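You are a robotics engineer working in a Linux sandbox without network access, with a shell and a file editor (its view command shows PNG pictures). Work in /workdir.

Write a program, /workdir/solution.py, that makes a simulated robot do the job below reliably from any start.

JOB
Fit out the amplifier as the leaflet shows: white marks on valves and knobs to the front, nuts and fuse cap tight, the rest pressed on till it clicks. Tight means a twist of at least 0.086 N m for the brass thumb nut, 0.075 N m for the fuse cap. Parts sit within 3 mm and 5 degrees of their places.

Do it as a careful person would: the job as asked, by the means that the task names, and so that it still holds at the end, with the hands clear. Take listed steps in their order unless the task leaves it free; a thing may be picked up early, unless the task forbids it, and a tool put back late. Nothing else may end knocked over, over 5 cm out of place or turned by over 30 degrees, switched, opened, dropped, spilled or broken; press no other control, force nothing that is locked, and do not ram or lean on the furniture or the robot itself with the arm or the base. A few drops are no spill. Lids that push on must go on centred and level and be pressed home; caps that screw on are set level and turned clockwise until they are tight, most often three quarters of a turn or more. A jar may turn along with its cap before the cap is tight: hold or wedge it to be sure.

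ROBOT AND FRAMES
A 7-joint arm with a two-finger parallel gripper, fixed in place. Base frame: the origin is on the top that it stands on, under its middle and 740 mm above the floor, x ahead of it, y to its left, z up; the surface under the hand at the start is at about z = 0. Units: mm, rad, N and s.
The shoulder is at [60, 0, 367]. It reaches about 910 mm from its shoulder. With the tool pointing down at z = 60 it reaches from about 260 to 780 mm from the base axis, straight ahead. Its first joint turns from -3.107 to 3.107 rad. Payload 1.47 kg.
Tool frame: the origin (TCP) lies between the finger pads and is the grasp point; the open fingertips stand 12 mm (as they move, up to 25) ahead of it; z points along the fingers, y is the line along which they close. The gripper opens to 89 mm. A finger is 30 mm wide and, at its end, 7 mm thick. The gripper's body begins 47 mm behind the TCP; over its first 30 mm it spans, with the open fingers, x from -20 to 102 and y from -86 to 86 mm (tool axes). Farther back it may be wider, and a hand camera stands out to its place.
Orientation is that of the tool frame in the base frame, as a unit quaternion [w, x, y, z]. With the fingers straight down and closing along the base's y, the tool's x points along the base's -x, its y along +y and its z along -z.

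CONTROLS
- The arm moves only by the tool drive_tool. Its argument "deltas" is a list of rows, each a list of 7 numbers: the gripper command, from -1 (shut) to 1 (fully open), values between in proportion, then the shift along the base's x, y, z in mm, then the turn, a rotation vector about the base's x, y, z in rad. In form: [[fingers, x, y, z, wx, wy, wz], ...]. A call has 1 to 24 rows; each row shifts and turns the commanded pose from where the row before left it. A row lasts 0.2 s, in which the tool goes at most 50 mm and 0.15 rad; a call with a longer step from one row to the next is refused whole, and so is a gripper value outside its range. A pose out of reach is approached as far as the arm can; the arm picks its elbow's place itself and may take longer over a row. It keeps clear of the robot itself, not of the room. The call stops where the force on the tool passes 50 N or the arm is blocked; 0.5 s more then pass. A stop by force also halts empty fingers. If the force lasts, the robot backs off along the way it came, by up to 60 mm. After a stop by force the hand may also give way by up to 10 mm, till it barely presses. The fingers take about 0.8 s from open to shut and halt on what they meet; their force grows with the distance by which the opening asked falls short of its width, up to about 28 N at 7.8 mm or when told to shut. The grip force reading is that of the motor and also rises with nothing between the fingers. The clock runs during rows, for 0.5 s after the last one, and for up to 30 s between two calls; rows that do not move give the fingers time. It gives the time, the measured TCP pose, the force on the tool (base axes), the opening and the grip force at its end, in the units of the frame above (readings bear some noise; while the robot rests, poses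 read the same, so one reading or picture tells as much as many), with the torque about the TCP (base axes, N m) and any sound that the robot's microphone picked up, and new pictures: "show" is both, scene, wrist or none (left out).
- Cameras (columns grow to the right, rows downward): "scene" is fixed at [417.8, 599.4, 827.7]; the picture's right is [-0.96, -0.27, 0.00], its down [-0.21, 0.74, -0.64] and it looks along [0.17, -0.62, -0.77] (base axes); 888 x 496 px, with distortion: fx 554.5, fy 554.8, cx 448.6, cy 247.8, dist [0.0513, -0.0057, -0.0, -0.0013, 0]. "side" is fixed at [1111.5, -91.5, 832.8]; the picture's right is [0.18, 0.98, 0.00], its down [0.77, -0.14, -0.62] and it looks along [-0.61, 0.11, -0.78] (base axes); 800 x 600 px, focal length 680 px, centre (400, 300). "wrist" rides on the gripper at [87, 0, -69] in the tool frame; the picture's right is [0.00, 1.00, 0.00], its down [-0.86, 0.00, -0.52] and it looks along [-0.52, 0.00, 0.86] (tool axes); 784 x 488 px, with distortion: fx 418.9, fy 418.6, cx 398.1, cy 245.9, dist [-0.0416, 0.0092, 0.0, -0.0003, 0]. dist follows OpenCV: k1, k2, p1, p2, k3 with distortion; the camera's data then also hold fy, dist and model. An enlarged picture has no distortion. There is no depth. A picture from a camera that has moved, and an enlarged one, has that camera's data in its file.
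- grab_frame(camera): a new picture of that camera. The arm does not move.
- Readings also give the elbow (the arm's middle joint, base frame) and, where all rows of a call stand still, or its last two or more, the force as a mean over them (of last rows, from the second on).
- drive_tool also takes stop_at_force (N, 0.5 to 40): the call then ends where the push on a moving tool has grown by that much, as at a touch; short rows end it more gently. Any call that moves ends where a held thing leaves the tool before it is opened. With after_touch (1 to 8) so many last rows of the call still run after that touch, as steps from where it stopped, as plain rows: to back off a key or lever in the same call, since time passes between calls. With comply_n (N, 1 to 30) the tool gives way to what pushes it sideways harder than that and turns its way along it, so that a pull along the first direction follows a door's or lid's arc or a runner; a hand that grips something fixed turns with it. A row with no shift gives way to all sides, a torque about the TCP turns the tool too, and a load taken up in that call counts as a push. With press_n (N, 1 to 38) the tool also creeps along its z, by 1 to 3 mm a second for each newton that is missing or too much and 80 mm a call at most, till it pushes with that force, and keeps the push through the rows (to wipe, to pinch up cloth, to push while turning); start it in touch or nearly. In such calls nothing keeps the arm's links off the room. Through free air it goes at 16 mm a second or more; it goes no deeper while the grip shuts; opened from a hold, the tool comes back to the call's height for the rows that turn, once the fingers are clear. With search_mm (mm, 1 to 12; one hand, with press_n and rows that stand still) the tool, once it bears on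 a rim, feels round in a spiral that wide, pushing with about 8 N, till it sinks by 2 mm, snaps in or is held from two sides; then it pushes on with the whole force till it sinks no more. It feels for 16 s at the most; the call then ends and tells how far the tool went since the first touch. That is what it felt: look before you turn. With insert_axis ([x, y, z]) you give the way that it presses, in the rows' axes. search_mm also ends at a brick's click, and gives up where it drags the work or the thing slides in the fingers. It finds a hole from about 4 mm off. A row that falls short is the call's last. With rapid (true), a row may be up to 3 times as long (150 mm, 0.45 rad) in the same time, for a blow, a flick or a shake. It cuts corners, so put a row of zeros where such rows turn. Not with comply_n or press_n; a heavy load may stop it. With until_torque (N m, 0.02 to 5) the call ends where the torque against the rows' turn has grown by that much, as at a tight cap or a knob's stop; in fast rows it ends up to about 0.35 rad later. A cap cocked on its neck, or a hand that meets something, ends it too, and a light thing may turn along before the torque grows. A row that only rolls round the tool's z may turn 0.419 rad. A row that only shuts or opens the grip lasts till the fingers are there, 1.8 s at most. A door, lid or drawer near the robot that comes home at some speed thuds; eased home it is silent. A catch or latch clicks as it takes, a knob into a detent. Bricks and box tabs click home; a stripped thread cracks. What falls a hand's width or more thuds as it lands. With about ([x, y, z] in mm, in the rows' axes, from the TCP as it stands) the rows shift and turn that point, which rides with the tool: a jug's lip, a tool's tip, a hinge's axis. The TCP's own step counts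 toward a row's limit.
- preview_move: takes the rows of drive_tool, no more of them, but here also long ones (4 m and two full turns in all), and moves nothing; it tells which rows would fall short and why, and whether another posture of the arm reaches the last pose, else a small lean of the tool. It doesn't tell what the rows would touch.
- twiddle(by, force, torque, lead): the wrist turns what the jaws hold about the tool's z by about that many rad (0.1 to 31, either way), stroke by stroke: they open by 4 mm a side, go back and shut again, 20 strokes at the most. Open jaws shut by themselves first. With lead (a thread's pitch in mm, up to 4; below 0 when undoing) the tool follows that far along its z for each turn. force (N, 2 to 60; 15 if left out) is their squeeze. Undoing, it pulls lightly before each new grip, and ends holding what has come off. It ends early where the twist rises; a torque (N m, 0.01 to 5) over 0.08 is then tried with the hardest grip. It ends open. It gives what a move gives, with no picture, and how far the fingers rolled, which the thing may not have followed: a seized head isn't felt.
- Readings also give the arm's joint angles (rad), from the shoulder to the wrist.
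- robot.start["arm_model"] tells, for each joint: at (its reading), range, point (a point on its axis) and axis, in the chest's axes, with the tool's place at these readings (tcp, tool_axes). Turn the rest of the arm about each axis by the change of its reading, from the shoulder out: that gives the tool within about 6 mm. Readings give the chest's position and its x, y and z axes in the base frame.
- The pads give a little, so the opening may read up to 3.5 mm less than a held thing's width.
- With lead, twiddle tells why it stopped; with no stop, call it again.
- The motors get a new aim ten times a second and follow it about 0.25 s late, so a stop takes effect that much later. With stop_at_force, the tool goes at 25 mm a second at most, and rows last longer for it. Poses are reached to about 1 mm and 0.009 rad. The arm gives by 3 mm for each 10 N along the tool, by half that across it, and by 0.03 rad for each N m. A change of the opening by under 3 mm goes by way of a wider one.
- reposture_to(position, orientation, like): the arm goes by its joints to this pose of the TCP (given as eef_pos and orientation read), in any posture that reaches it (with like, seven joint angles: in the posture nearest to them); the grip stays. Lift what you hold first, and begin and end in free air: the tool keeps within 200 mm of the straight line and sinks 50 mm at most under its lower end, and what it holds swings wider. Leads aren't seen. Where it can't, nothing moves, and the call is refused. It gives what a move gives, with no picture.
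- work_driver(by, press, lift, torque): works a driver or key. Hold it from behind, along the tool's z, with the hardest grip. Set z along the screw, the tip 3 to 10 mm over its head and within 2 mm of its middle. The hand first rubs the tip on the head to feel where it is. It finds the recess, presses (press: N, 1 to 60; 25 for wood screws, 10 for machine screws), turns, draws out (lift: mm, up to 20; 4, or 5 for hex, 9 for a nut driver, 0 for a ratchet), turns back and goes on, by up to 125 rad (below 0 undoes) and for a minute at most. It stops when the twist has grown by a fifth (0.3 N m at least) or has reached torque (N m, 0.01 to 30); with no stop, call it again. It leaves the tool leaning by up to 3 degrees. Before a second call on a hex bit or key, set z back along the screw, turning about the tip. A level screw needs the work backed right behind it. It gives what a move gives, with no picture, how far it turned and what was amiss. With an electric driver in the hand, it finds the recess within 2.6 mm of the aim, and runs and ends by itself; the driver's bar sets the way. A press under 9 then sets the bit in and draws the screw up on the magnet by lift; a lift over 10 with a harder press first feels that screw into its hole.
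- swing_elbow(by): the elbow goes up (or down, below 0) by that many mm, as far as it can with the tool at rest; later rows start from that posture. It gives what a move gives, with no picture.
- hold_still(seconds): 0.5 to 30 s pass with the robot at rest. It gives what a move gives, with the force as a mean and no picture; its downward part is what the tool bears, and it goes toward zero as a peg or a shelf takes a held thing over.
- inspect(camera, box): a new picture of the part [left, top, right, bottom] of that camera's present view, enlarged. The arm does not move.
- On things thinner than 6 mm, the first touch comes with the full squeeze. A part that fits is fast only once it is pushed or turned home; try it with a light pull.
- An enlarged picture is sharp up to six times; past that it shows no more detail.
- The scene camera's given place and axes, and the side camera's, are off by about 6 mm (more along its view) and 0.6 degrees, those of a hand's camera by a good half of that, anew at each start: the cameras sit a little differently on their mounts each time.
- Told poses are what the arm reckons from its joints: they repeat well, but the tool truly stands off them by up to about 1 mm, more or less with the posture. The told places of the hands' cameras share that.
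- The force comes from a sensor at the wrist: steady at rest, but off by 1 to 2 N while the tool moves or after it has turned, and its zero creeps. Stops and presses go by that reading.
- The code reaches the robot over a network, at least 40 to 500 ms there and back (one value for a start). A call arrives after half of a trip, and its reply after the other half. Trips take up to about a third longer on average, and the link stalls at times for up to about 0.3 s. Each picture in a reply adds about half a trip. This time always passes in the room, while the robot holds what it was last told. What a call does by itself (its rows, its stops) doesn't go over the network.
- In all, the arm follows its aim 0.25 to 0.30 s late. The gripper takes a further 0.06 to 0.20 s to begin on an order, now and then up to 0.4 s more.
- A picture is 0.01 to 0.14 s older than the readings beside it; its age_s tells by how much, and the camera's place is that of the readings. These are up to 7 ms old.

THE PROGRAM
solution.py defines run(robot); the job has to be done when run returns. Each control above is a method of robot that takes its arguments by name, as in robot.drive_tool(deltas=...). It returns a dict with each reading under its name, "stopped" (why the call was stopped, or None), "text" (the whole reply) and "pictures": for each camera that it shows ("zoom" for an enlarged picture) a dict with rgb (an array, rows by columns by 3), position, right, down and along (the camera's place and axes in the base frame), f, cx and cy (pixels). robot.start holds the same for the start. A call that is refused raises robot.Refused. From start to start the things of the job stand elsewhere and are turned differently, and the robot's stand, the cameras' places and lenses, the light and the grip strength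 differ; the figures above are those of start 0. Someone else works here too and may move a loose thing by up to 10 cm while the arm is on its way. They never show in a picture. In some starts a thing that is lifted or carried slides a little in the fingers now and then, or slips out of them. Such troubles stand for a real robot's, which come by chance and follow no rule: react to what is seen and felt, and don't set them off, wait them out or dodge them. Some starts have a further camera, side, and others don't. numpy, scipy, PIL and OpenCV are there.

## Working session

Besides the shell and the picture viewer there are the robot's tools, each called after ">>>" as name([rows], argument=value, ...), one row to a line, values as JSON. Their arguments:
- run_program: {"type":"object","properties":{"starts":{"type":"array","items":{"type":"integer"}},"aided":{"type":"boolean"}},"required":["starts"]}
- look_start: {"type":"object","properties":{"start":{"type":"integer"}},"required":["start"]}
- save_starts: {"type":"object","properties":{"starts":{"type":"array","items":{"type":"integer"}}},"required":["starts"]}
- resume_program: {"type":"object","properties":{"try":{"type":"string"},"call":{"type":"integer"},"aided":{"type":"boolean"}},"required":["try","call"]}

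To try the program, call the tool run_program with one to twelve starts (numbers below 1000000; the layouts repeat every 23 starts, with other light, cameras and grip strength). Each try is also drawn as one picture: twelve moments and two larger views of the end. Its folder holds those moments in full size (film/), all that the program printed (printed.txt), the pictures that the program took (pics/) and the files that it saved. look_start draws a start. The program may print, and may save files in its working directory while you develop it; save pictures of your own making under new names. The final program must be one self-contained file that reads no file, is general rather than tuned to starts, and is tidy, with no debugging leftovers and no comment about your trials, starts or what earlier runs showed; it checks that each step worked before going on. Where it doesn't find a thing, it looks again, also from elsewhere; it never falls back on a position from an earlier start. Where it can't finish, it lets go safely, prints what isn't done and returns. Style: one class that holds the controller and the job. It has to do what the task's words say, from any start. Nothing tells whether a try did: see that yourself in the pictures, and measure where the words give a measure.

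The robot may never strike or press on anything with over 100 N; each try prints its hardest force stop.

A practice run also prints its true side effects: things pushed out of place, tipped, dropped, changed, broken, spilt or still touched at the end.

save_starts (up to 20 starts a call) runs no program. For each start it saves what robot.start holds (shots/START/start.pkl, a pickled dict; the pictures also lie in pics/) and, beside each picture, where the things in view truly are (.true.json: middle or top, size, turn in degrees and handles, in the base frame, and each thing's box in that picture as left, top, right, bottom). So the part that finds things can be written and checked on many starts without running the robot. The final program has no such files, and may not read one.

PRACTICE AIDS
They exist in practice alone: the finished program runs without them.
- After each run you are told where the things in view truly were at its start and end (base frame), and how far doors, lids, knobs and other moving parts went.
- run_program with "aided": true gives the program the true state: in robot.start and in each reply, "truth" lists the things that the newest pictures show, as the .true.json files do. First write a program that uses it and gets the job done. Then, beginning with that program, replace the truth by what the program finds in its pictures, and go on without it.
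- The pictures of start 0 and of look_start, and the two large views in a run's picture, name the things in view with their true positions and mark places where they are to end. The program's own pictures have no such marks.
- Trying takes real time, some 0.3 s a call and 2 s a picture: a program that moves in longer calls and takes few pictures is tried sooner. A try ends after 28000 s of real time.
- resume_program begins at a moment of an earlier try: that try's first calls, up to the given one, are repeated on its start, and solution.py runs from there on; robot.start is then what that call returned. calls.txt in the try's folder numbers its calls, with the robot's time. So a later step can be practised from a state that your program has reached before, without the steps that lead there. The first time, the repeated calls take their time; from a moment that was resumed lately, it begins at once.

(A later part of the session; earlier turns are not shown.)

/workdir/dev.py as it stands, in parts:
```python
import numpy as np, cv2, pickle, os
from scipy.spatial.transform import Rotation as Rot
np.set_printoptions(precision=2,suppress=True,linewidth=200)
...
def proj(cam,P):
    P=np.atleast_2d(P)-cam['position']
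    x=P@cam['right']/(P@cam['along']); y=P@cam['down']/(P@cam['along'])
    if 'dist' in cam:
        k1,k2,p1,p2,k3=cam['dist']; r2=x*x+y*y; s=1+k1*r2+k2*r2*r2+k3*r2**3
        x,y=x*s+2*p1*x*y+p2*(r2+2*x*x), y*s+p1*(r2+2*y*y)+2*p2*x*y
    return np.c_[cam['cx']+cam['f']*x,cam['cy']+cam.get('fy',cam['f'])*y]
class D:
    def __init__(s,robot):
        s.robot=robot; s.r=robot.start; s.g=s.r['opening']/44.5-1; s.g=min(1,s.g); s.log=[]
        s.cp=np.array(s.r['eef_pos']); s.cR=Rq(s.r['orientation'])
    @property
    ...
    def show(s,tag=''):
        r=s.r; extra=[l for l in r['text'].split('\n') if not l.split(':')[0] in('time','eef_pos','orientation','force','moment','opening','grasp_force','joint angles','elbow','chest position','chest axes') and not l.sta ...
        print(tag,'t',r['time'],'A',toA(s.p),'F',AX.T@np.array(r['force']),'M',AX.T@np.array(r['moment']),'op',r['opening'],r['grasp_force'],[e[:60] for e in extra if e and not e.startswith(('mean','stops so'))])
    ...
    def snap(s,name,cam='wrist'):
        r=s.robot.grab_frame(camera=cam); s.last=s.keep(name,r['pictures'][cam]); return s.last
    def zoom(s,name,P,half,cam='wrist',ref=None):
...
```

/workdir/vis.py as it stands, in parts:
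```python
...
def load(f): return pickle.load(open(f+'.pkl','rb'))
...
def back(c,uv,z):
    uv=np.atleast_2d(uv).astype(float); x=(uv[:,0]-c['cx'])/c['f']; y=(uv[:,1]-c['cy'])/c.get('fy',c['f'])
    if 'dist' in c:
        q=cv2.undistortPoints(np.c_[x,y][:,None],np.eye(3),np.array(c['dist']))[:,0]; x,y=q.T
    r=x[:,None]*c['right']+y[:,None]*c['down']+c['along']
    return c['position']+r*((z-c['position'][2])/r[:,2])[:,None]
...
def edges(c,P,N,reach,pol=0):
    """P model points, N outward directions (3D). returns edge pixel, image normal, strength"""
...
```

View /workdir/view/a.png

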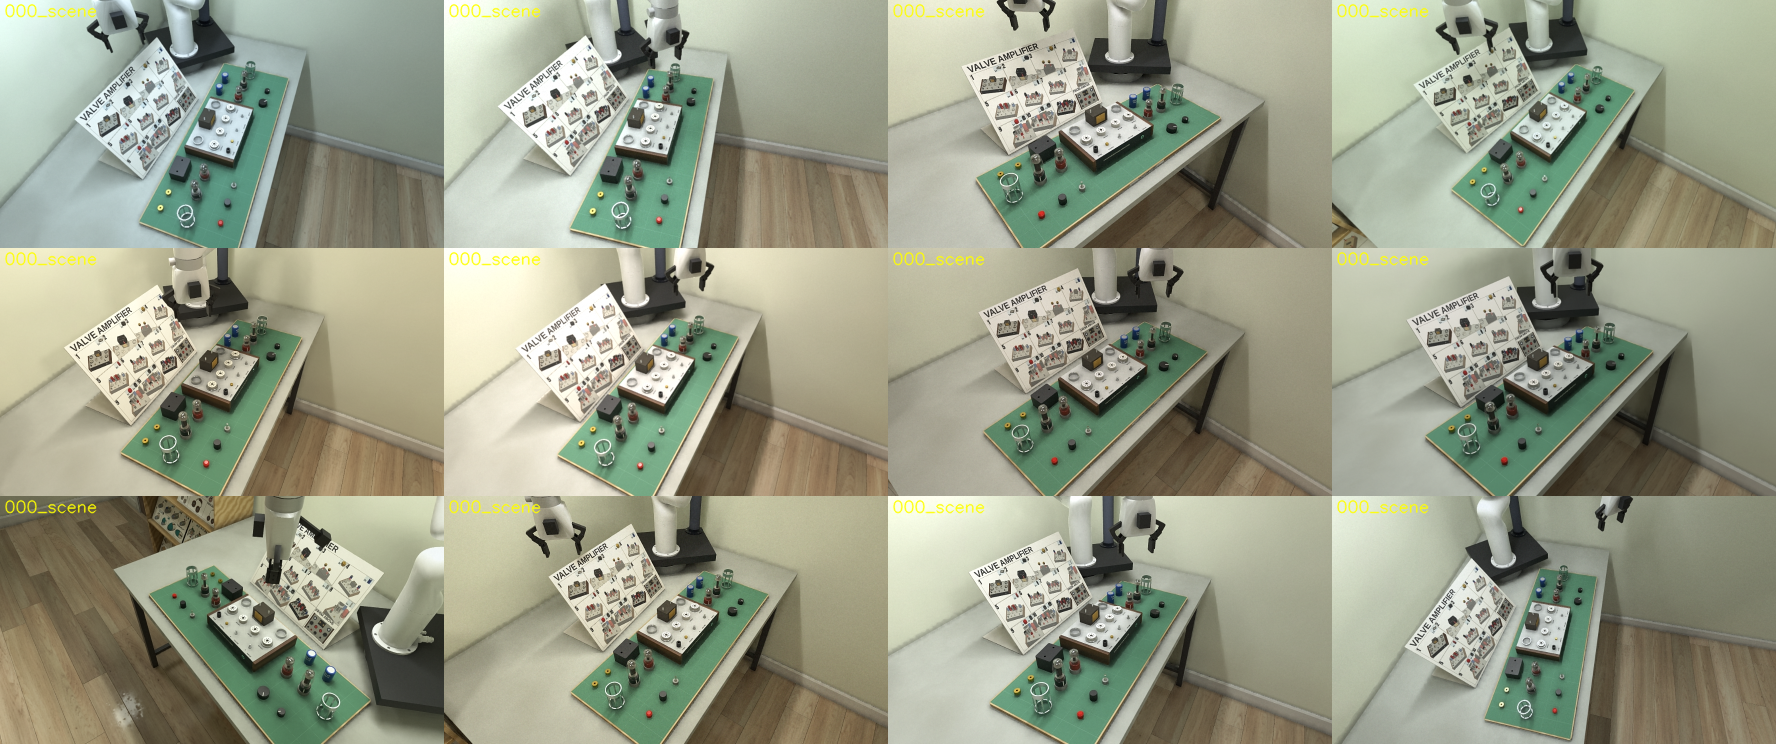

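```bash
mkdir -p /workdir/src; cd /workdir; cat > main.py <<'E'
"""Fits out the valve amplifier in the order of its leaflet.

Lengths are in mm, angles in rad, forces in N. The chassis frame has its origin on the top
plate in the middle of the socket row, x to the right as seen from the front, y to the back.
A part's frame has its origin under its axis, on the surface that it stands on, z up.
"""
from itertools import product
from types import SimpleNamespace as Record

import cv2
import numpy as np
from scipy.spatial.transform import Rotation as Rot

UP = np.array([0.0, 0.0, 1.0])
SHOULDER = np.array([60.0, 0.0, 367.0])
ELBOW_UP = [0.0, -0.1, 0.0, 2.0, 0.0, 1.2, 0.0]
WRIST_RANGE = 2.75
FULL_OPENING = 88.8
PLUMB_LEAN = 0.543

MAT_THICKNESS = 12.0
PLATE_HEIGHT = 50.0
SOCKET_TOP = 15.0
SOCKET_X = (-90.0, -31.0, 31.0, 90.0)
PIN_HOLES = [(8.73 * np.cos(a), 8.73 * np.sin(a)) for a in np.radians(np.arange(22.5, 360, 45))]

SOCKET = Record(rims=[], walls=[], lines=[],
                holes=[(x, y, 0, 1.5) for x, y in PIN_HOLES] + [(0, 0, 0, 4.2)])


def wrap(angle):
    return (angle + np.pi) % (2 * np.pi) - np.pi


def unit(vectors):
    return vectors / np.linalg.norm(vectors, axis=-1, keepdims=True)


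def level(angles):
    """Level unit vectors at these compass angles."""
    return np.stack([np.cos(angles), np.sin(angles), np.zeros_like(angles)], axis=-1)


def spin(angle):
    return Rot.from_rotvec(angle * UP)


def downward(yaw, lean=0.0):
    """Fingers down with the camera's side towards yaw, then leant towards that side."""
    return spin(yaw) * Rot.from_rotvec([np.pi, 0, 0]) * Rot.from_rotvec([0, lean, 0])


def heading(turn):
    """The yaw of a tool orientation made by downward()."""
    closing = turn.apply([0, 1, 0])
    return np.arctan2(closing[0], -closing[1])


def bearing(point):
    return np.arctan2(point[1] - SHOULDER[1], point[0] - SHOULDER[0])


def wrist_angle(point, turn):
    return wrap(heading(turn) - bearing(point))


def spare_reach(point, turn):
    """How much farther the arm could stretch at this pose."""
    axis = turn.apply(UP)
    arm = SHOULDER - (point - 247 * axis)
    along = arm @ axis
    return 649 - np.hypot(along, np.linalg.norm(arm - along * axis) - 76)


def fingertip(opening):
    """How far the fingertips stand ahead of the TCP."""
    return np.sqrt(55 ** 2 - (opening / 2 - 9) ** 2) - 30


def hand_points(opening):
    """Points on the hand and its camera, in the tool frame."""
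    tip, side = fingertip(opening), opening / 2
    boxes = [((-26, 26), (0, 52), (-100, -45)), ((-38, 38), (0, 52), (-190, -110)),
             ((-58, -33), (0, 15), (-110, -80)), ((72, 110), (0, 16), (-100, -62)),
             ((30, 72), (0, 12), (-110, -85)),
             ((-16, 16), (side, side + 7), (tip - 40, tip)),
             ((-9, 9), (side + 14, side + 14), (tip - 40, tip - 9)),
             ((-15, 15), (side + 19, side + 19), (tip - 50, tip - 38)),
             ((-8, 8), (side + 19, side + 36), (tip - 60, tip - 50)),
             ((-8, 8), (side + 36, side + 53), (tip - 75, tip - 60))]
    half = np.array([point for box in boxes for point in product(
        *(np.linspace(low, high, int(np.ceil((high - low) / 11)) + 1) for low, high in box))])
    return np.vstack([half, half * [1, -1, 1]])


def project(view, points):
    local = (points - view.position) @ view.axes.T
    return (local[..., :2] / np.maximum(local[..., 2:], 1) * view.f + view.centre).astype("f4")


def on_plane(view, pixels, height):
    """The points at this height that these pixels show."""
    rays = (pixels - view.centre) / view.f @ view.axes[:2] + view.axes[2]
    return view.position + rays * ((height - view.position[2]) / rays[..., 2:])


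def sample(image, pixels):
    """The image's values at a table of pixels, NaN outside of it."""
    return cv2.remap(image, np.ascontiguousarray(pixels), None, cv2.INTER_LINEAR,
                     borderValue=(np.nan,) * 4)


def outline(shape, eye, origin, turn):
    """Points on the edges of a shape that show from eye, and the edges' directions."""
    local = turn.inv().apply(eye - origin)
    facing, distance = np.arctan2(local[1], local[0]), np.hypot(local[0], local[1])
    points, directions = [], []

    def add_arc(centre, radius, first, last):
        count = int(np.clip((last - first) * radius / 1.5, 4, 32))
        angles = facing + first + (np.arange(count) + 0.5) / count * (last - first)
        points.append(centre + radius * level(angles))
        directions.append(level(angles + np.pi / 2))

    def add_line(start, end):
        count = int(np.clip(np.linalg.norm(end - start) / 2, 2, 12))
        points.append(start + np.outer((np.arange(count) + 0.5) / count, end - start))
        directions.append(np.tile(unit(end - start), (count, 1)))

    for height, radius, side in shape.rims:
        flank = np.arccos(min(1.0, radius / max(distance, 1e-3)))
        first, last = {"all": (-np.pi, np.pi), "near": (-flank, flank),
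                       "far": (flank, 2 * np.pi - flank)}[side]
        if last - first > 0.5:
            add_arc(height * UP, radius, first, last)
    for x, y, height, radius in shape.holes:
        add_arc(np.array([x, y, height]), radius, -np.pi, np.pi)
    for low, high, radius in shape.walls:
        if distance > radius + 0.15 * local[2]:
            for sign in (-1, 1):
                foot = radius * level(facing + sign * np.arccos(radius / distance))
                add_line(foot + low * UP, foot + high * UP)
    for start, end in shape.lines:
        add_line(np.array(start, float), np.array(end, float))
    return origin + turn.apply(np.vstack(points)), turn.apply(np.vstack(directions))


def edge_offsets(view, points, directions, reach):
    """How far the picture's edges lie from these points, and along which normals."""
    rays = points - view.position
    normals = unit(np.cross(rays, directions))
    pixel = np.linalg.norm(rays[0]) / view.f
    count = int(max(4, 2 * reach / pixel))
    steps = np.arange(-count, count + 1) * pixel / 2
    strip = sample(view.smooth, project(view, points[:, None] + steps[:, None] * normals[:, None]))
    slope = np.nan_to_num(np.linalg.norm(np.gradient(strip, axis=1), axis=2))
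    rising = np.diff(slope, axis=1) > 0
    peaks = slope[:, 1:-1] * (rising[:, :-1] & ~rising[:, 1:])
    best = (np.sqrt(peaks) * (1.5 - np.abs(steps[1:-1]) / steps[-1])).argmax(axis=1)
    rows = np.arange(len(points))
    before, at, after = (slope[rows, best + i] for i in range(3))
    offsets = steps[best + 1] + pixel / 4 * (before - after) / (before - 2 * at + after - 1e-9)
    strength = peaks[rows, best]
    return offsets, normals, strength ** 2 / (strength ** 2 + 0.8 ** 2)


def fit_pose(shape, views, origin, turn, spread, axes=np.eye(3), reaches=(1.6, 1.0, 0.6, 0.4)):
    """Moves a shape's outline onto the pictures' edges.

    spread is how far it may shift along and turn about each of axes. Returns the origin,
    the turn and the share of the outline that lies on edges.
    """
    moved = np.zeros(6)
    stiffness = np.diag(1 / np.maximum(spread, 1e-6) ** 2)
    for reach in reaches:
        slopes, offsets, weights = [], [], []
        for view in views:
            points, directions = outline(shape, view.position, origin, turn)
            offset, normals, weight = edge_offsets(view, points, directions, reach)
            slopes.append(np.c_[normals @ axes.T, np.cross(points - origin, normals) @ axes.T])
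            offsets.append(np.where(weight > 0, offset, 0))
            weights.append(weight)
        slopes, offsets, weights = np.vstack(slopes), np.hstack(offsets), np.hstack(weights)
        step = np.zeros(6)
        for _ in range(6):
            misses = offsets - slopes @ step
            weighted = slopes.T * weights / (1 + (3 * misses / reach) ** 2) ** 2 / 0.3 ** 2
            step = np.linalg.solve(weighted @ slopes + stiffness,
                                   weighted @ offsets - stiffness @ moved)
        moved += step
        origin, turn = origin + step[:3] @ axes, Rot.from_rotvec(step[3:] @ axes) * turn
    return origin, turn, np.mean(weights * (np.abs(misses) < reach * 0.6))


def socket_matches(view, centre, yaw, half, pitch, turns=(0.0,)):
    """How well a valve socket matches at each point of a level patch, and those points."""
    def patch(half):
        steps = np.arange(-int(half / pitch), int(half / pitch) + 1) * pitch
        return np.dstack([*np.meshgrid(steps, steps), np.zeros((len(steps),) * 2)])

    points, face = centre + patch(half) @ spin(yaw).as_matrix().T, patch(13)
    grey = np.nan_to_num(sample(view.smooth, project(view, points))).mean(axis=2)
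    matches = []
    for turn in turns:
        gap = np.min([np.linalg.norm(face - spin(turn).apply([x, y, z]), axis=2) - radius
                      for x, y, z, radius in SOCKET.holes], axis=0)
        template = np.clip(gap / pitch + 0.5, 0, 1).astype("f4")
        matches.append(cv2.matchTemplate(grey, template, cv2.TM_CCOEFF_NORMED))
    border = len(face) // 2
    return np.max(matches, axis=0), points[border:-border, border:-border]


def is_green(rgb):
    red, green, blue = np.moveaxis(rgb.astype("f4"), -1, 0)
    return (green > 1.25 * red + 4) & (green > 1.03 * blue) & (blue > 0.85 * red)


class Fitter:
    """The robot's controller and the job."""

    def __init__(self, robot):
        self.robot = robot
        self.reading = robot.start
        self.aim = self.pose()
        self.opening = FULL_OPENING
        self.sounds = []
        self.camera_error = np.zeros(6)
        self.mount = None
        self.origin, self.frame = None, None

    # Moving

    def pose(self):
        w, x, y, z = self.reading["orientation"]
        return np.array(self.reading["eef_pos"], float), Rot.from_quat([x, y, z, w])

    def note(self, reading):
        self.reading = reading
        for line in reading["text"].splitlines():
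            if line.startswith("heard"):
                self.sounds.append(line)

    def drive(self, steps, **options):
        """Runs steps of a shift and a turn each; False if they were stopped."""
        grip = float(np.clip(2 * self.opening / FULL_OPENING - 1, -1, 1))
        rows = [[grip, *map(float, step)] for step in steps]
        for first in range(0, len(rows), 24):
            self.note(self.robot.drive_tool(deltas=rows[first:first + 24], show="none", **options))
            if self.reading["stopped"]:
                return False
        return True

    @staticmethod
    def path(start, goal, stride):
        """Poses from start to goal that turn the wrist the way that it can go."""
        yaw = (wrap(bearing(goal[0]) - bearing(start[0]))
               + wrist_angle(*goal) - wrist_angle(*start))
        rest = (spin(-yaw) * goal[1] * start[1].inv()).as_rotvec()
        count = int(np.ceil(max(np.linalg.norm(goal[0] - start[0]) / stride,
                                (abs(yaw) + np.linalg.norm(rest)) / 0.145, 1)))
        return [(start[0] + share * (goal[0] - start[0]),
                 spin(share * yaw) * Rot.from_rotvec(share * rest) * start[1])
                for share in np.linspace(0, 1, count + 1)]

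    def move(self, point, turn=None, stride=45.0, settle=0, **options):
        """Goes to a pose through free air; False if the tool did not get there."""
        goal = np.array(point, float), self.aim[1] if turn is None else turn
        poses = self.path(self.aim, goal, stride)
        steps = [[*(b[0] - a[0]), *(b[1] * a[1].inv()).as_rotvec()]
                 for a, b in zip(poses, poses[1:])]
        free = self.drive(steps + [np.zeros(6)] * settle, **options)
        self.aim = self.pose()
        if not free or np.linalg.norm(self.aim[0] - goal[0]) > 2.5:
            return False
        self.aim = (self.aim[0] + goal[0]) / 2, Rot.concatenate([self.aim[1], goal[1]]).mean()
        return True

    def travel(self, point, turn, height):
        """Goes to a pose by way of this height at the least."""
        here = self.aim[0]
        if here[2] < height - 3:
            self.move([here[0], here[1], height])
        if point[2] < height - 3:
            self.move([point[0], point[1], height], turn)
        return self.move(point, turn, settle=1)

    def raise_elbow(self, point, turn):
        x, y, z, w = turn.as_quat()
        like = np.array(ELBOW_UP) + [bearing(point), 0, 0, 0, 0, 0, -wrist_angle(point, turn)]
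        self.note(self.robot.reposture_to(position=list(map(float, point)), like=like.tolist(),
                                          orientation=[float(w), float(x), float(y), float(z)]))
        self.aim = self.pose()

    # Looking

    def view_of(self, picture):
        """A picture with its camera, put right by what is known of the camera's mount."""
        left, _, right = np.linalg.svd([picture["right"], picture["down"], picture["along"]])
        view = Record(rgb=picture["rgb"], f=picture["f"], told=(picture["position"], left @ right),
                      centre=np.array([picture["cx"], picture["cy"]]))
        view.smooth = cv2.GaussianBlur(16 * np.sqrt(view.rgb.astype("f4")), (0, 0), 1.0)
        return self.remount(view, self.camera_error)

    @staticmethod
    def remount(view, error):
        position, axes = view.told
        view.position = position + error[:3] @ axes
        view.axes = Rot.from_rotvec(error[3:]).as_matrix() @ axes
        return view

    def read_mount(self):
        """Notes where the wrist camera sits on the tool, and its lens."""
        view = self.view_of(self.robot.grab_frame(camera="wrist")["pictures"]["wrist"])
        point, turn = self.pose()
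        self.mount = Record(position=turn.inv().apply(view.position - point), f=view.f,
                            axes=turn.inv().apply(view.axes), centre=view.centre,
                            size=np.array(view.rgb.shape[1::-1]))

    def vantage(self, target, yaw, lean, distance):
        """The tool's pose that has target in the middle of the wrist picture."""
        turn = downward(yaw, lean)
        return target - turn.apply(self.mount.position + distance * self.mount.axes[2]), turn

    def look(self, points):
        """An enlarged wrist picture of the region round these points."""
        point, turn = self.pose()
        pixels = project(self.mount, turn.inv().apply(np.array(points) - point))
        low, high = pixels.min(axis=0) - 8, pixels.max(axis=0) + 8
        half = min(0.5, max(*((high - low) / self.mount.size / 2), 1 / 12)) * self.mount.size
        middle = np.clip((low + high) / 2, half, self.mount.size - half)
        box = [int(round(edge)) for edge in (*(middle - half), *(middle + half))]
        return self.view_of(self.robot.inspect(camera="wrist", box=box)["pictures"]["zoom"])

    # The chassis

    def on_chassis(self, *points):
        return self.origin + self.frame.apply(np.squeeze(points))

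    def front(self):
        return self.frame.as_rotvec()[2] - np.pi / 2

    def likely_spots(self):
        """Where the fixed cameras show something large on a green mat, then the bench at large."""
        for name, picture in self.robot.start["pictures"].items():
            green = is_green(cv2.blur(picture["rgb"], (3, 3))).astype(np.uint8)
            count, labels, stats, _ = cv2.connectedComponentsWithStats(green)
            if name == "wrist" or count < 2:
                continue
            areas = stats[1:, cv2.CC_STAT_AREA]
            mat = np.isin(labels, 1 + np.flatnonzero(areas > areas.max() / 6)).astype(np.uint8)
            hull = cv2.fillConvexPoly(0 * mat, cv2.convexHull(cv2.findNonZero(mat)), 1)
            middle = cv2.minMaxLoc(cv2.distanceTransform(hull & ~mat, cv2.DIST_L2, 5))[3]
            yield on_plane(self.view_of(picture), np.array(middle), PLATE_HEIGHT)
        for radius, angle in product((450, 650), (0, -0.5, 0.5, -1.0, 1.0)):
            yield radius * level(np.float64(angle))

    def spot_sockets(self, view, spot):
        """Sets the chassis frame from the row of four sockets, if the picture shows it."""
        match, points = socket_matches(view, spot, 0.0, 220, 0.5, np.radians([0, 11, 22, 34]))
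        peaks = points[(match > 0.6) & (match == cv2.dilate(match, np.ones((41, 41))))]
        for left, right in product(peaks, peaks):
            length = np.linalg.norm(right - left)
            if abs(length / np.ptp(SOCKET_X) - 1) > 0.1:
                continue
            middle, frame = (left + right) / 2, spin(np.arctan2(*(right - left)[1::-1]))
            row = middle + np.outer(SOCKET_X, right - left) / np.ptp(SOCKET_X)
            ahead, behind = (np.mean(sample(view.smooth, project(view, middle + frame.apply(
                list(product((-12, 0, 12), (y - 5, y + 5), [0]))))[None])) for y in (-45, 62))
            if behind < ahead and np.linalg.norm(row[:, None] - peaks, axis=2).min(axis=1).max() < 4:
                self.origin, self.frame = middle - SOCKET_TOP * UP, frame
                return True
        return False

    def find_chassis(self):
        point, _ = self.pose()
        self.move([point[0], point[1], max(point[2], 380)])
        for spot in self.likely_spots():
            spot[2] = MAT_THICKNESS + PLATE_HEIGHT + SOCKET_TOP
            yaw = bearing(spot)
            point, turn = self.vantage(spot - 60 * level(yaw), yaw, PLUMB_LEAN, 400)
            try:
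                self.raise_elbow(point, turn)
            except self.robot.Refused:
                self.move(point, turn)
            if self.spot_sockets(self.look(spot + 150 * level(np.arange(8) * np.pi / 4)), spot):
                return
        raise RuntimeError("the amplifier was not found")

    def sight_sockets(self, view):
        """(view, place in the row, pixel) for each socket that the picture shows."""
        for x in SOCKET_X:
            match, points = socket_matches(view, self.on_chassis([x, 0, SOCKET_TOP]),
                                           self.front(), 27, 0.25)
            if match.max() > 0.7:
                centre, _, share = fit_pose(SOCKET, [view], points.reshape(-1, 3)[match.argmax()],
                                            self.frame, [1, 1, 0, 0, 0, 0], reaches=(0.6, 0.5, 0.4))
                if share > 0.6:
                    yield view, x, project(view, centre)

    def adjust(self, sightings):
        """Solves for the chassis frame and the camera's mount; returns the misfit left."""
        def misses(values):
            row = spin(values[9]) * self.frame
            gaps = [on_plane(self.remount(view, values[:6]), pixel, values[8] + SOCKET_TOP)
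                    - values[6:9] - row.apply([x, 0, 0]) for view, x, pixel in sightings]
            return np.r_[np.array(gaps)[:, :2].ravel(), values[:3] * 0.05, values[3:6] * 30]

        fit = least_squares(misses, np.r_[self.camera_error, self.origin, 0], x_scale="jac",
                            loss="soft_l1", f_scale=0.3)
        self.camera_error, self.origin = fit.x[:6], fit.x[6:9]
        self.frame = spin(fit.x[9]) * self.frame
        return np.sqrt(np.mean(fit.fun[:-6] ** 2))

    def calibrate(self):
        """Looks at the sockets from several sides."""
        sightings = []
        row = [[x, y, SOCKET_TOP] for x in (-108, 108) for y in (-18, 18)]
        stations = [(2.0, 0.2, 210), (1.1, 0.55, 230), (0.6, 0.0, 200), (0.0, 0.6, 230),
                    (0.0, -0.1, 200), (-0.7, 0.1, 200), (-1.6, 0.5, 230), (-2.4, 0.1, 210)]
        for yaw, lean, distance in stations:
            pose = self.vantage(self.on_chassis([0, 0, SOCKET_TOP]), self.front() + yaw, lean,
                                distance)
            if abs(wrist_angle(*pose)) < WRIST_RANGE and spare_reach(*pose) > 10:
                self.travel(*pose, pose[0][2])
                sightings += self.sight_sockets(self.look(self.on_chassis(*row)))
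        if len(sightings) < 10 or self.adjust(sightings) > 0.8:
            raise RuntimeError("the amplifier could not be measured")
E
sed -i 's/^from scipy.spatial/from scipy.optimize import least_squares\nfrom scipy.spatial/' main.py
cat > t7.py <<'E'
from main import *
import pickle,glob,time
np.set_printoptions(precision=2,suppress=True,linewidth=200)
class R: start=pickle.load(open('shots/0/start.pkl','rb'))
f=Fitter(R)
for s in range(23):
    R.start=pickle.load(open(f'shots/{s}/start.pkl','rb')); g=f.likely_spots(); print(s,[next(g) for i in range(len(R.start['pictures'])-1)], list(R.start['pictures']))
v=f.view_of(pickle.load(open('runs/007_start0/c00z.pkl','rb')))
t=time.time(); print(f.spot_sockets(v,np.array([500,0,77.])),f.origin,np.degrees(f.front()),time.time()-t)
S=[]
for n in sorted(glob.glob('runs/007_start0/c??z.pkl')):
    s=list(f.sight_sockets(f.view_of(pickle.load(open(n,'rb'))))); print(n,len(s)); S+=s
print(f.adjust(S),f.camera_error[:3],np.degrees(f.camera_error[3:]),f.origin,np.degrees(f.front()),time.time()-t)
E
python3 t7.py
```

```text
0 [array([466.31,  -0.59,  50.  ]), array([524.52, -45.93,  50.  ])] ['scene', 'wrist', 'side']
1 [array([539.91, -46.59,  50.  ]), array([503.75, -33.23,  50.  ])] ['scene', 'wrist', 'side']
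2 [array([504.26, -31.77,  50.  ]), array([517.35, -46.67,  50.  ])] ['scene', 'wrist', 'side']
3 [array([541.33, -44.69,  50.  ]), array([499.02, -18.38,  50.  ])] ['scene', 'wrist', 'side']
4 [array([528.4 , -51.11,  50.  ]), array([481.12, -18.34,  50.  ])] ['scene', 'wrist', 'side']
5 [array([561.39, -44.92,  50.  ]), array([573.33, -59.92,  50.  ])] ['scene', 'wrist', 'side']
6 [array([558.96, -53.73,  50.  ]), array([501.23,  -4.17,  50.  ])] ['scene', 'wrist', 'side']
7 [array([529.96, -49.73,  50.  ]), array([548.2 , -49.89,  50.  ])] ['scene', 'wrist', 'side']
8 [array([525.2 , -40.58,  50.  ]), array([492.99, -13.25,  50.  ])] ['scene', 'wrist', 'side']
9 [array([513.78, -15.32,  50.  ]), array([490.46, -15.02,  50.  ])] ['scene', 'wrist', 'side']
10 [array([561.29, -26.99,  50.  ]), array([500.08, -28.21,  50.  ])] ['scene', 'wrist', 'side']
11 [array([569.84, -56.24,  50.  ]), array([536.28, -49.18,  50.  ])] ['scene', 'wrist', 'side']
12 [array([522.35, -49.63,  50.  ]), array([480.18, -13.86,  50.  ])] ['scene', 'wrist', 'side']
13 [array([560.76, -56.52,  50.  ]), array([544.43, -39.79,  50.  ])] ['scene', 'wrist', 'side']
14 [array([543.55, -65.06,  50.  ]), array([483.81,  -5.02,  50.  ])] ['scene', 'wrist', 'side']
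15 [array([515.44, -62.68,  50.  ]), array([556.26, -45.06,  50.  ])] ['scene', 'wrist', 'side']
16 [array([552.79, -49.27,  50.  ]), array([462.03,  43.84,  50.  ])] ['scene', 'wrist', 'side']
17 [array([489.4 , -10.44,  50.  ]), array([467.75,  29.16,  50.  ])] ['scene', 'wrist', 'side']
18 [array([535.44, -51.46,  50.  ]), array([514.68, -50.94,  50.  ])] ['scene', 'wrist', 'side']
19 [array([485.48,  -4.24,  50.  ]), array([522.93, -55.94,  50.  ])] ['scene', 'wrist', 'side']
20 [array([537.35, -65.29,  50.  ]), array([492.96, -26.34,  50.  ])] ['scene', 'wrist', 'side']
21 [array([534.3, -54. ,  50. ]), array([480.08, -14.64,  50.  ])] ['scene', 'wrist', 'side']
22 [array([535.38, -47.54,  50.  ]), array([570.39, -43.57,  50.  ])] ['scene', 'wrist', 'side']
True [501.75 -11.    62.  ] 44.886990719499344 0.18586254119873047
runs/007_start0/c00z.pkl 4
runs/007_start0/c01z.pkl 4
runs/007_start0/c02z.pkl 2
runs/007_start0/c03z.pkl 2
runs/007_start0/c04z.pkl 3
runs/007_start0/c05z.pkl 3
runs/007_start0/c06z.pkl 3
runs/007_start0/c07z.pkl 2
runs/007_start0/c08z.pkl 4
runs/007_start0/c09z.pkl 3
runs/007_start0/c10z.pkl 3
runs/007_start0/c11z.pkl 1
runs/007_start0/c12z.pkl 4
0.1467520532549533 [ 2.03  4.42 -0.05] [-0.06 -0.01 -0.  ] [500.29 -15.13  60.66] 45.021091611282316 0.927588701248169
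```

```bash
cd /workdir; python3 - <<'E'
s=open('main.py').read()
s=s.replace('''SOCKET = Record(rims=[], walls=[], lines=[],
                holes=[(x, y, 0, 1.5) for x, y in PIN_HOLES] + [(0, 0, 0, 4.2)])
''','''
# Obstacles on and round the chassis: x, y, half length, half width, corner radius, top.
FIXTURES = ([(0, 0, 2000, 2000, 0, -PLATE_HEIGHT), (0, 8, 123, 86, 5, 0), (0, 62, 26, 18, 5, 44),
             (-96, -54, 0, 0, 8, 18), (-52, -54, 0, 0, 5, 7)]
            + [(x, 0, 0, 0, 15, SOCKET_TOP) for x in SOCKET_X]
            + [(x, 62, 0, 0, 19, 10) for x in (-90, 90)]
            + [(x, 62, 0, 0, 3, 56) for x in (-22, 22)]
            + [(x, -54, 0, 0, 3, 14) for x in (0, 70)]
            + [(-22, 370 + 20 * i, 220, 197, 5, 40 * i - 20) for i in range(7)])


def shape_of(rims=(), walls=(), holes=(), lines=(), **more):
    return Record(rims=rims, walls=walls, holes=holes, lines=lines, **more)


def kind_of(name, seats, radius, height, width, tips, entry, rest=0.0, half=(0, 0), cup=None,
            marked=False, **more):
    return shape_of(name=name, seats=seats, radius=radius, height=height, width=width, tips=tips,
                    entry=entry, rest=rest, half=half, cup=cup, marked=marked, **more)


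SOCKET = shape_of(holes=[(x, y, 0, 1.5) for x, y in PIN_HOLES] + [(0, 0, 0, 4.2)])
COVER = kind_of("transformer cover", [(0, 62)], 4, 47, 70, 25, 56, half=(31, 23))
NUT = kind_of("brass thumb nut", [(-22, 62), (22, 62)], 9, 14, 17.5, 5, 56, rest=47)
CAPACITOR = kind_of("capacitor", [(-90, 62), (90, 62)], 15, 48, 30, 22, 10)
SMALL_VALVE = kind_of("small valve", [(-31, 0), (31, 0)], 16, 82, 28.5, 38, 14, cup=(18, 15), marked=True)
LARGE_VALVE = kind_of("large valve", [(-90, 0), (90, 0)], 17, 104, 32.5, 47, 14, cup=(18, 15), marked=True)
GUARD = kind_of("valve guard", [(-90, 0), (90, 0)], 22.5, 76, 45, 58, 104)
FUSE = kind_of("fuse", [(-96, -54)], 3, 32, 6, 23, 18, cup=(10, 12))
FUSE_CAP = kind_of("fuse cap", [(-96, -54)], 11, 24, 22, 10, 18, rest=12)
LENS = kind_of("lamp lens", [(-52, -54)], 8.5, 15, 17, 3, 7)
LARGE_KNOB = kind_of("large knob", [(0, -54)], 18, 20, 36, 5, 14, rest=3, marked=True)
SMALL_KNOB = kind_of("small knob", [(70, -54)], 11, 18, 22, 5, 14, rest=3, marked=True)
LEAFLET = (COVER, NUT, CAPACITOR, SMALL_VALVE, LARGE_VALVE, GUARD, FUSE, FUSE_CAP, LENS,
           LARGE_KNOB, SMALL_KNOB)
''')
s=s.replace('''    boxes = [((-26, 26), (0, 52), (-100, -45)), ((-38, 38), (0, 52), (-190, -110)),
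             ((-58, -33), (0, 15), (-110, -80)), ((72, 110), (0, 16), (-100, -62)),
             ((30, 72), (0, 12), (-110, -85)),''','''    boxes = [((-26, 26), (0, 52), (-43, -43)), ((-32, 32), (0, 52), (-85, -85)),
             ((-38, 38), (0, 52), (-125, -125)), ((-45, 45), (0, 52), (-170, -170)),
             ((-58, -33), (0, 15), (-88, -77)), ((72, 110), (0, 16), (-90, -58)),
             ((30, 72), (0, 12), (-80, -80)),''')
s=s.replace('''        self.origin, self.frame = None, None
''','''        self.origin, self.frame = None, None
        self.loose, self.fitted, self.cups = [], [], []
''')
s+='''
    # Planning

    def obstacles(self, without=None):
        """Rows of x, y, half length, half width, corner radius, top and yaw, in the base frame."""
        yaw = self.frame.as_rotvec()[2]
        rows = [(*self.on_chassis([x, y, 0])[:2], *size, self.origin[2] + top, yaw)
                for x, y, *size, top in FIXTURES]
        rows += [(*origin[:2], 0, 0, radius, origin[2] + top, 0)
                 for origin, (radius, top) in self.cups]
        rows += [(*part.origin[:2], *part.kind.half, part.kind.radius,
                  part.origin[2] + part.kind.height, part.turn.as_rotvec()[2])
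                 for part in self.loose + self.fitted if part is not without]
        return np.array(rows)

    @staticmethod
    def gaps(points, obstacles):
        """How far each point is beside, and how far above, each obstacle."""
        x, y, length, width, radius, top, yaw = obstacles.T
        dx, dy, cos, sin = points[:, :1] - x, points[:, 1:2] - y, np.cos(yaw), np.sin(yaw)
        beside = np.hypot(np.maximum(np.abs(dx * cos + dy * sin) - length, 0),
                          np.maximum(np.abs(dy * cos - dx * sin) - width, 0)) - radius
        return beside, points[:, 2:] - top

    def clearance(self, pose, hand, obstacles):
        """The room round the hand; heights are known better, so they count threefold."""
        beside, above = self.gaps(pose[0] + pose[1].apply(hand), obstacles)
        return np.maximum(beside, 3 * above).min()

    def hindrance(self, pose, hand, obstacles, height):
        """What speaks against working at this pose and rising from it to height."""
        reach = min(spare_reach(*pose), spare_reach(np.r_[pose[0][:2], height], pose[1]))
        if reach < 5 or abs(wrist_angle(*pose)) > WRIST_RANGE:
            return np.inf
        room = self.clearance(pose, hand, obstacles)
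        return (1000 * (room < 3) + 4 * max(0, 12 - room) + 0.1 * max(0, 30 - room)
                + 0.3 * max(0, 25 - reach))

    @staticmethod
    def grasp_pose(part, yaw, lean, width):
        """The tool's pose with the part's axis between the pads."""
        turn = downward(yaw, lean)
        across = np.clip(-20 * np.sin(lean), -9, 9)
        height = max(part.kind.tips, 2.5 + (16 - abs(across)) * abs(np.sin(lean)))
        return part.origin + height * UP - turn.apply([across, 0, fingertip(width)]), turn

    def grasps(self, part):
        """Ways to take the part, the best first."""
        kind, obstacles = part.kind, self.obstacles(without=part)
        facing = part.turn.as_rotvec()[2] - np.pi / 2
        if kind is COVER:
            sides = [(facing + i * np.pi / 2, 54 if i % 2 else 70, 5 * (i % 2)) for i in range(4)]
        elif kind.marked:
            span = 0.9 if kind.cup else np.pi
            sides = [(facing + turn, kind.width, 8 * abs(turn))
                     for turn in np.arange(-span, span + 0.01, 0.15)]
        else:
            sides = [(self.front() + turn, kind.width, abs(turn))
                     for turn in np.radians(np.arange(-180, 180, 10))]
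        ways = []
        for (yaw, width, cost), lean in product(sides, np.radians([0, 7, 14, 20, 28, 36, 45])):
            pose = self.grasp_pose(part, yaw, lean, width)
            opening = min(FULL_OPENING, max(width, 2 * kind.radius) + 12)
            cost += 60 * lean + self.hindrance(pose, hand_points(opening), obstacles, 200)
            if np.isfinite(cost):
                ways.append(Record(pose=pose, width=width, opening=opening, cost=cost, lean=lean))
        return sorted(ways, key=lambda way: way.cost)
'''
s=s.replace("def hand_points(opening):","@lru_cache(maxsize=None)\ndef hand_points(opening):").replace("from itertools","from functools import lru_cache\nfrom itertools")
open('main.py','w').write(s)
E
cat > rig.py <<'E'
from main import *
import pickle,time,os
np.set_printoptions(precision=2,suppress=True,linewidth=200)
NAMES={'transformer cover':COVER,'long fuse':FUSE,'brass thumb nut':NUT,'blue can capacitor':CAPACITOR,'small valve':SMALL_VALVE,'large valve':LARGE_VALVE,'valve guard':GUARD,'fuse cap':FUSE_CAP,'red lamp lens':LENS,'large volume knob':LARGE_KNOB,'small input knob':SMALL_KNOB}
SHORT=dict(zip([k.name for k in LEAFLET],'cov nut cap sv lv gu fu fc le lk sk'.split()))
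def true_part(t):
    k=NAMES[t['name']]
    return Record(kind=k,origin=np.array([*t['centre'][:2],12.]),turn=spin(wrap(np.radians(t['yaw']))))
class Spy:
    def __init__(s,robot): s.robot=robot; s.start=robot.start; s.Refused=robot.Refused; s.n=0; s.last=robot.start
    def __getattr__(s,name):
        def call(**kw):
            s.n+=1; s.last=getattr(s.robot,name)(**kw); return s.last
        return call
class Rig(Fitter):
    def __init__(s,robot):
        super().__init__(Spy(robot)); s.count=0; s.tag='x'
    def look(s,points):
        v=super().look(points); r=s.robot.last; s.count+=1
        pic=dict(r['pictures']['zoom']); pic['rgb']=cv2.imencode('.png',pic['rgb'][:,:,::-1])[1]
        pic.update(p=s.reading['eef_pos'],q=s.reading['orientation'],opening=s.reading['opening'],joints=s.reading['joint angles'],truth=r.get('truth'),time=r.get('time'),error=s.camera_error,origin=s.origin,frame=s.frame,mount=s.mount)
        pickle.dump(pic,open(f'{s.count:03d}_{s.tag}.pkl','wb')); return v
    def loc(s,p): return s.frame.inv().apply(np.array(p)-s.origin)
def load(n):
    c=pickle.load(open(n,'rb'))
    if c['rgb'].ndim<3: c['rgb']=cv2.imdecode(c['rgb'],1)[:,:,::-1].copy()
    return c
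E
cat > solution.py <<'E'
import sys; sys.path.insert(0,'/workdir')
from rig import *
def run(robot):
    t0=time.time(); f=Rig(robot); T=robot.start['truth']; T=T['things'] if isinstance(T,dict) else T
    known={}
    def watch():
        T=f.robot.last.get('truth') or []
        T=T['things'] if isinstance(T,dict) else T
        for t in T:
            if t['name'] not in NAMES: continue
            p=true_part(t); same=[q for q in f.loose if q.kind is p.kind]
            q=min(same,key=lambda q:np.linalg.norm(q.origin-p.origin))
            if np.linalg.norm(q.origin-p.origin)>2.5:
                print('MOVED',f.robot.last.get('time'),f.tag,t,'from',q.origin,'hand',f.aim[0]); q.origin=p.origin; q.turn=p.turn
    import json
    f.loose=[true_part(t) for t in json.load(open('/workdir/shots/0/pics/000_scene.true.json'))['things']]
    print(len(T),'things at start')
    f.read_mount(); print(f.mount); f.tag='find'; f.find_chassis(); print(f.origin,np.degrees(f.front()),f.reading['joint angles'])
    adj=f.adjust
    def adjust(S):
        r=adj(S); print('BA',len(S),r,f.camera_error[:3],np.degrees(f.camera_error[3:]),f.origin,np.degrees(f.front())); return r
    f.adjust=adjust; f.tag='cal'; f.calibrate(); print('t',f.reading['time'],time.time()-t0)
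    for x in (340,170,-170,-340):
        f.tag=f'survey{x}'; pose=f.vantage(f.on_chassis([x,75,-50]),f.front(),PLUMB_LEAN,400); ok=f.travel(*pose,pose[0][2]); print(x,ok,spare_reach(*pose),f.reading['joint angles'],wrist_angle(*pose))
        f.look(f.on_chassis(*[[np.sign(x)*a,b,-50] for a in(110,420) for b in(-160,140)])); watch()
    for k in LEAFLET:
        for part in [p for p in f.loose if p.kind is k]:
            for attempt in range(2):
                W=f.grasps(part)
                if not W: print('no grasp'); break
                w=W[0]; p,R=w.pose; f.opening=w.opening; o=part.origin.copy()
                hi=p+UP*(135-12-k.tips); hi[2]=max(hi[2],part.origin[2]+k.height+45)
                f.tag=SHORT[k.name]+'_wide'; ok=f.travel(hi,R,hi[2]+(0 if np.linalg.norm(f.aim[0]-hi)<250 else 20))
                print(k.name,f.loc(part.origin),'yaw',round(np.degrees(heading(R))),'lean',round(np.degrees(w.lean)),'cost',round(w.cost,1),ok,f.reading['joint angles'],round(wrist_angle(p,R),2),f.reading['time'])
                f.look(part.origin+100*level(np.arange(8)*np.pi/4)); watch()
                if np.linalg.norm(o-part.origin)>2: continue
                f.move(p+UP*(k.height+12-k.tips),R,settle=1); f.tag=SHORT[k.name]+'_hover'
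                rr=max(k.radius+k.half[0]*1.3,10)+10
                f.look([part.origin+rr*level(a)+z*UP for a in np.arange(8)*np.pi/4 for z in(0,k.height)]); watch()
                if np.linalg.norm(o-part.origin)>2: continue
                break
    f.move([*f.aim[0][:2],250]); print('done',f.reading['time'],time.time()-t0,f.sounds)
E
python3 - <<'E'
import sys; sys.path.insert(0,'/workdir')
from rig import *
import json
class R: start=pickle.load(open('/workdir/shots/0/start.pkl','rb')); Refused=Exception
f=Fitter(R); f.origin=np.array([500.3,-15.1,61.]); f.frame=spin(np.radians(135))
f.loose=[true_part(t) for t in json.load(open('/workdir/shots/0/pics/000_scene.true.json'))['things']]
print(len(hand_points(30)))
for p in f.loose:
    t=time.time(); w=f.grasps(p)[0]; print(p.kind.name,p.origin,np.degrees([heading(w.pose[1]),w.lean]),round(w.cost,1),round(f.clearance(w.pose,hand_points(w.opening),f.obstacles(p)),1),round(spare_reach(*w.pose)),round(time.time()-t,2))
E
```

```text
788
transformer cover [ 583. -216.   12.] [48.  0.] 1.3 17.1 155 0.02
fuse [711. -74.  12.] [45.  0.] 0.0 31.1 67 0.15
brass thumb nut [ 640. -279.   12.] [25.  0.] 2.1 12.4 76 0.16
capacitor [297.  64.  12.] [45.  0.] 0.5 25.0 469 0.18
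small valve [ 636. -148.   12.] [97.19  0.  ] 4.0 14.1 128 0.07
large valve [ 687. -199.   12.] [24.  0.] 1.7 13.0 66 0.07
valve guard [ 750. -255.   12.] [-15.   7.] 11.2 39.8 18 0.09
brass thumb nut [ 679. -318.   12.] [45.  0.] 1.6 17.2 24 0.14
capacitor [244. 117.  12.] [75.  0.] 1.2 23.5 494 0.19
small valve [368. 120.  12.] [-5.  0.] 1.7 12.6 390 0.08
large valve [317. 171.  12.] [75.  0.] 1.7 13.4 413 0.08
valve guard [262. 233.  12.] [95.  0.] 0.9 34.6 415 0.18
fuse cap [ 757. -120.   12.] [45.  0.] 4.1 25.6 14 0.12
lamp lens [ 803. -166.   12.] [-5. 14.] 23.6 11.3 14 0.06
large knob [435. 202.  12.] [85.48  0.  ] 0.9 22.0 290 0.21
small knob [382. 255.  12.] [20.48  0.  ] 1.1 19.6 305 0.22
```

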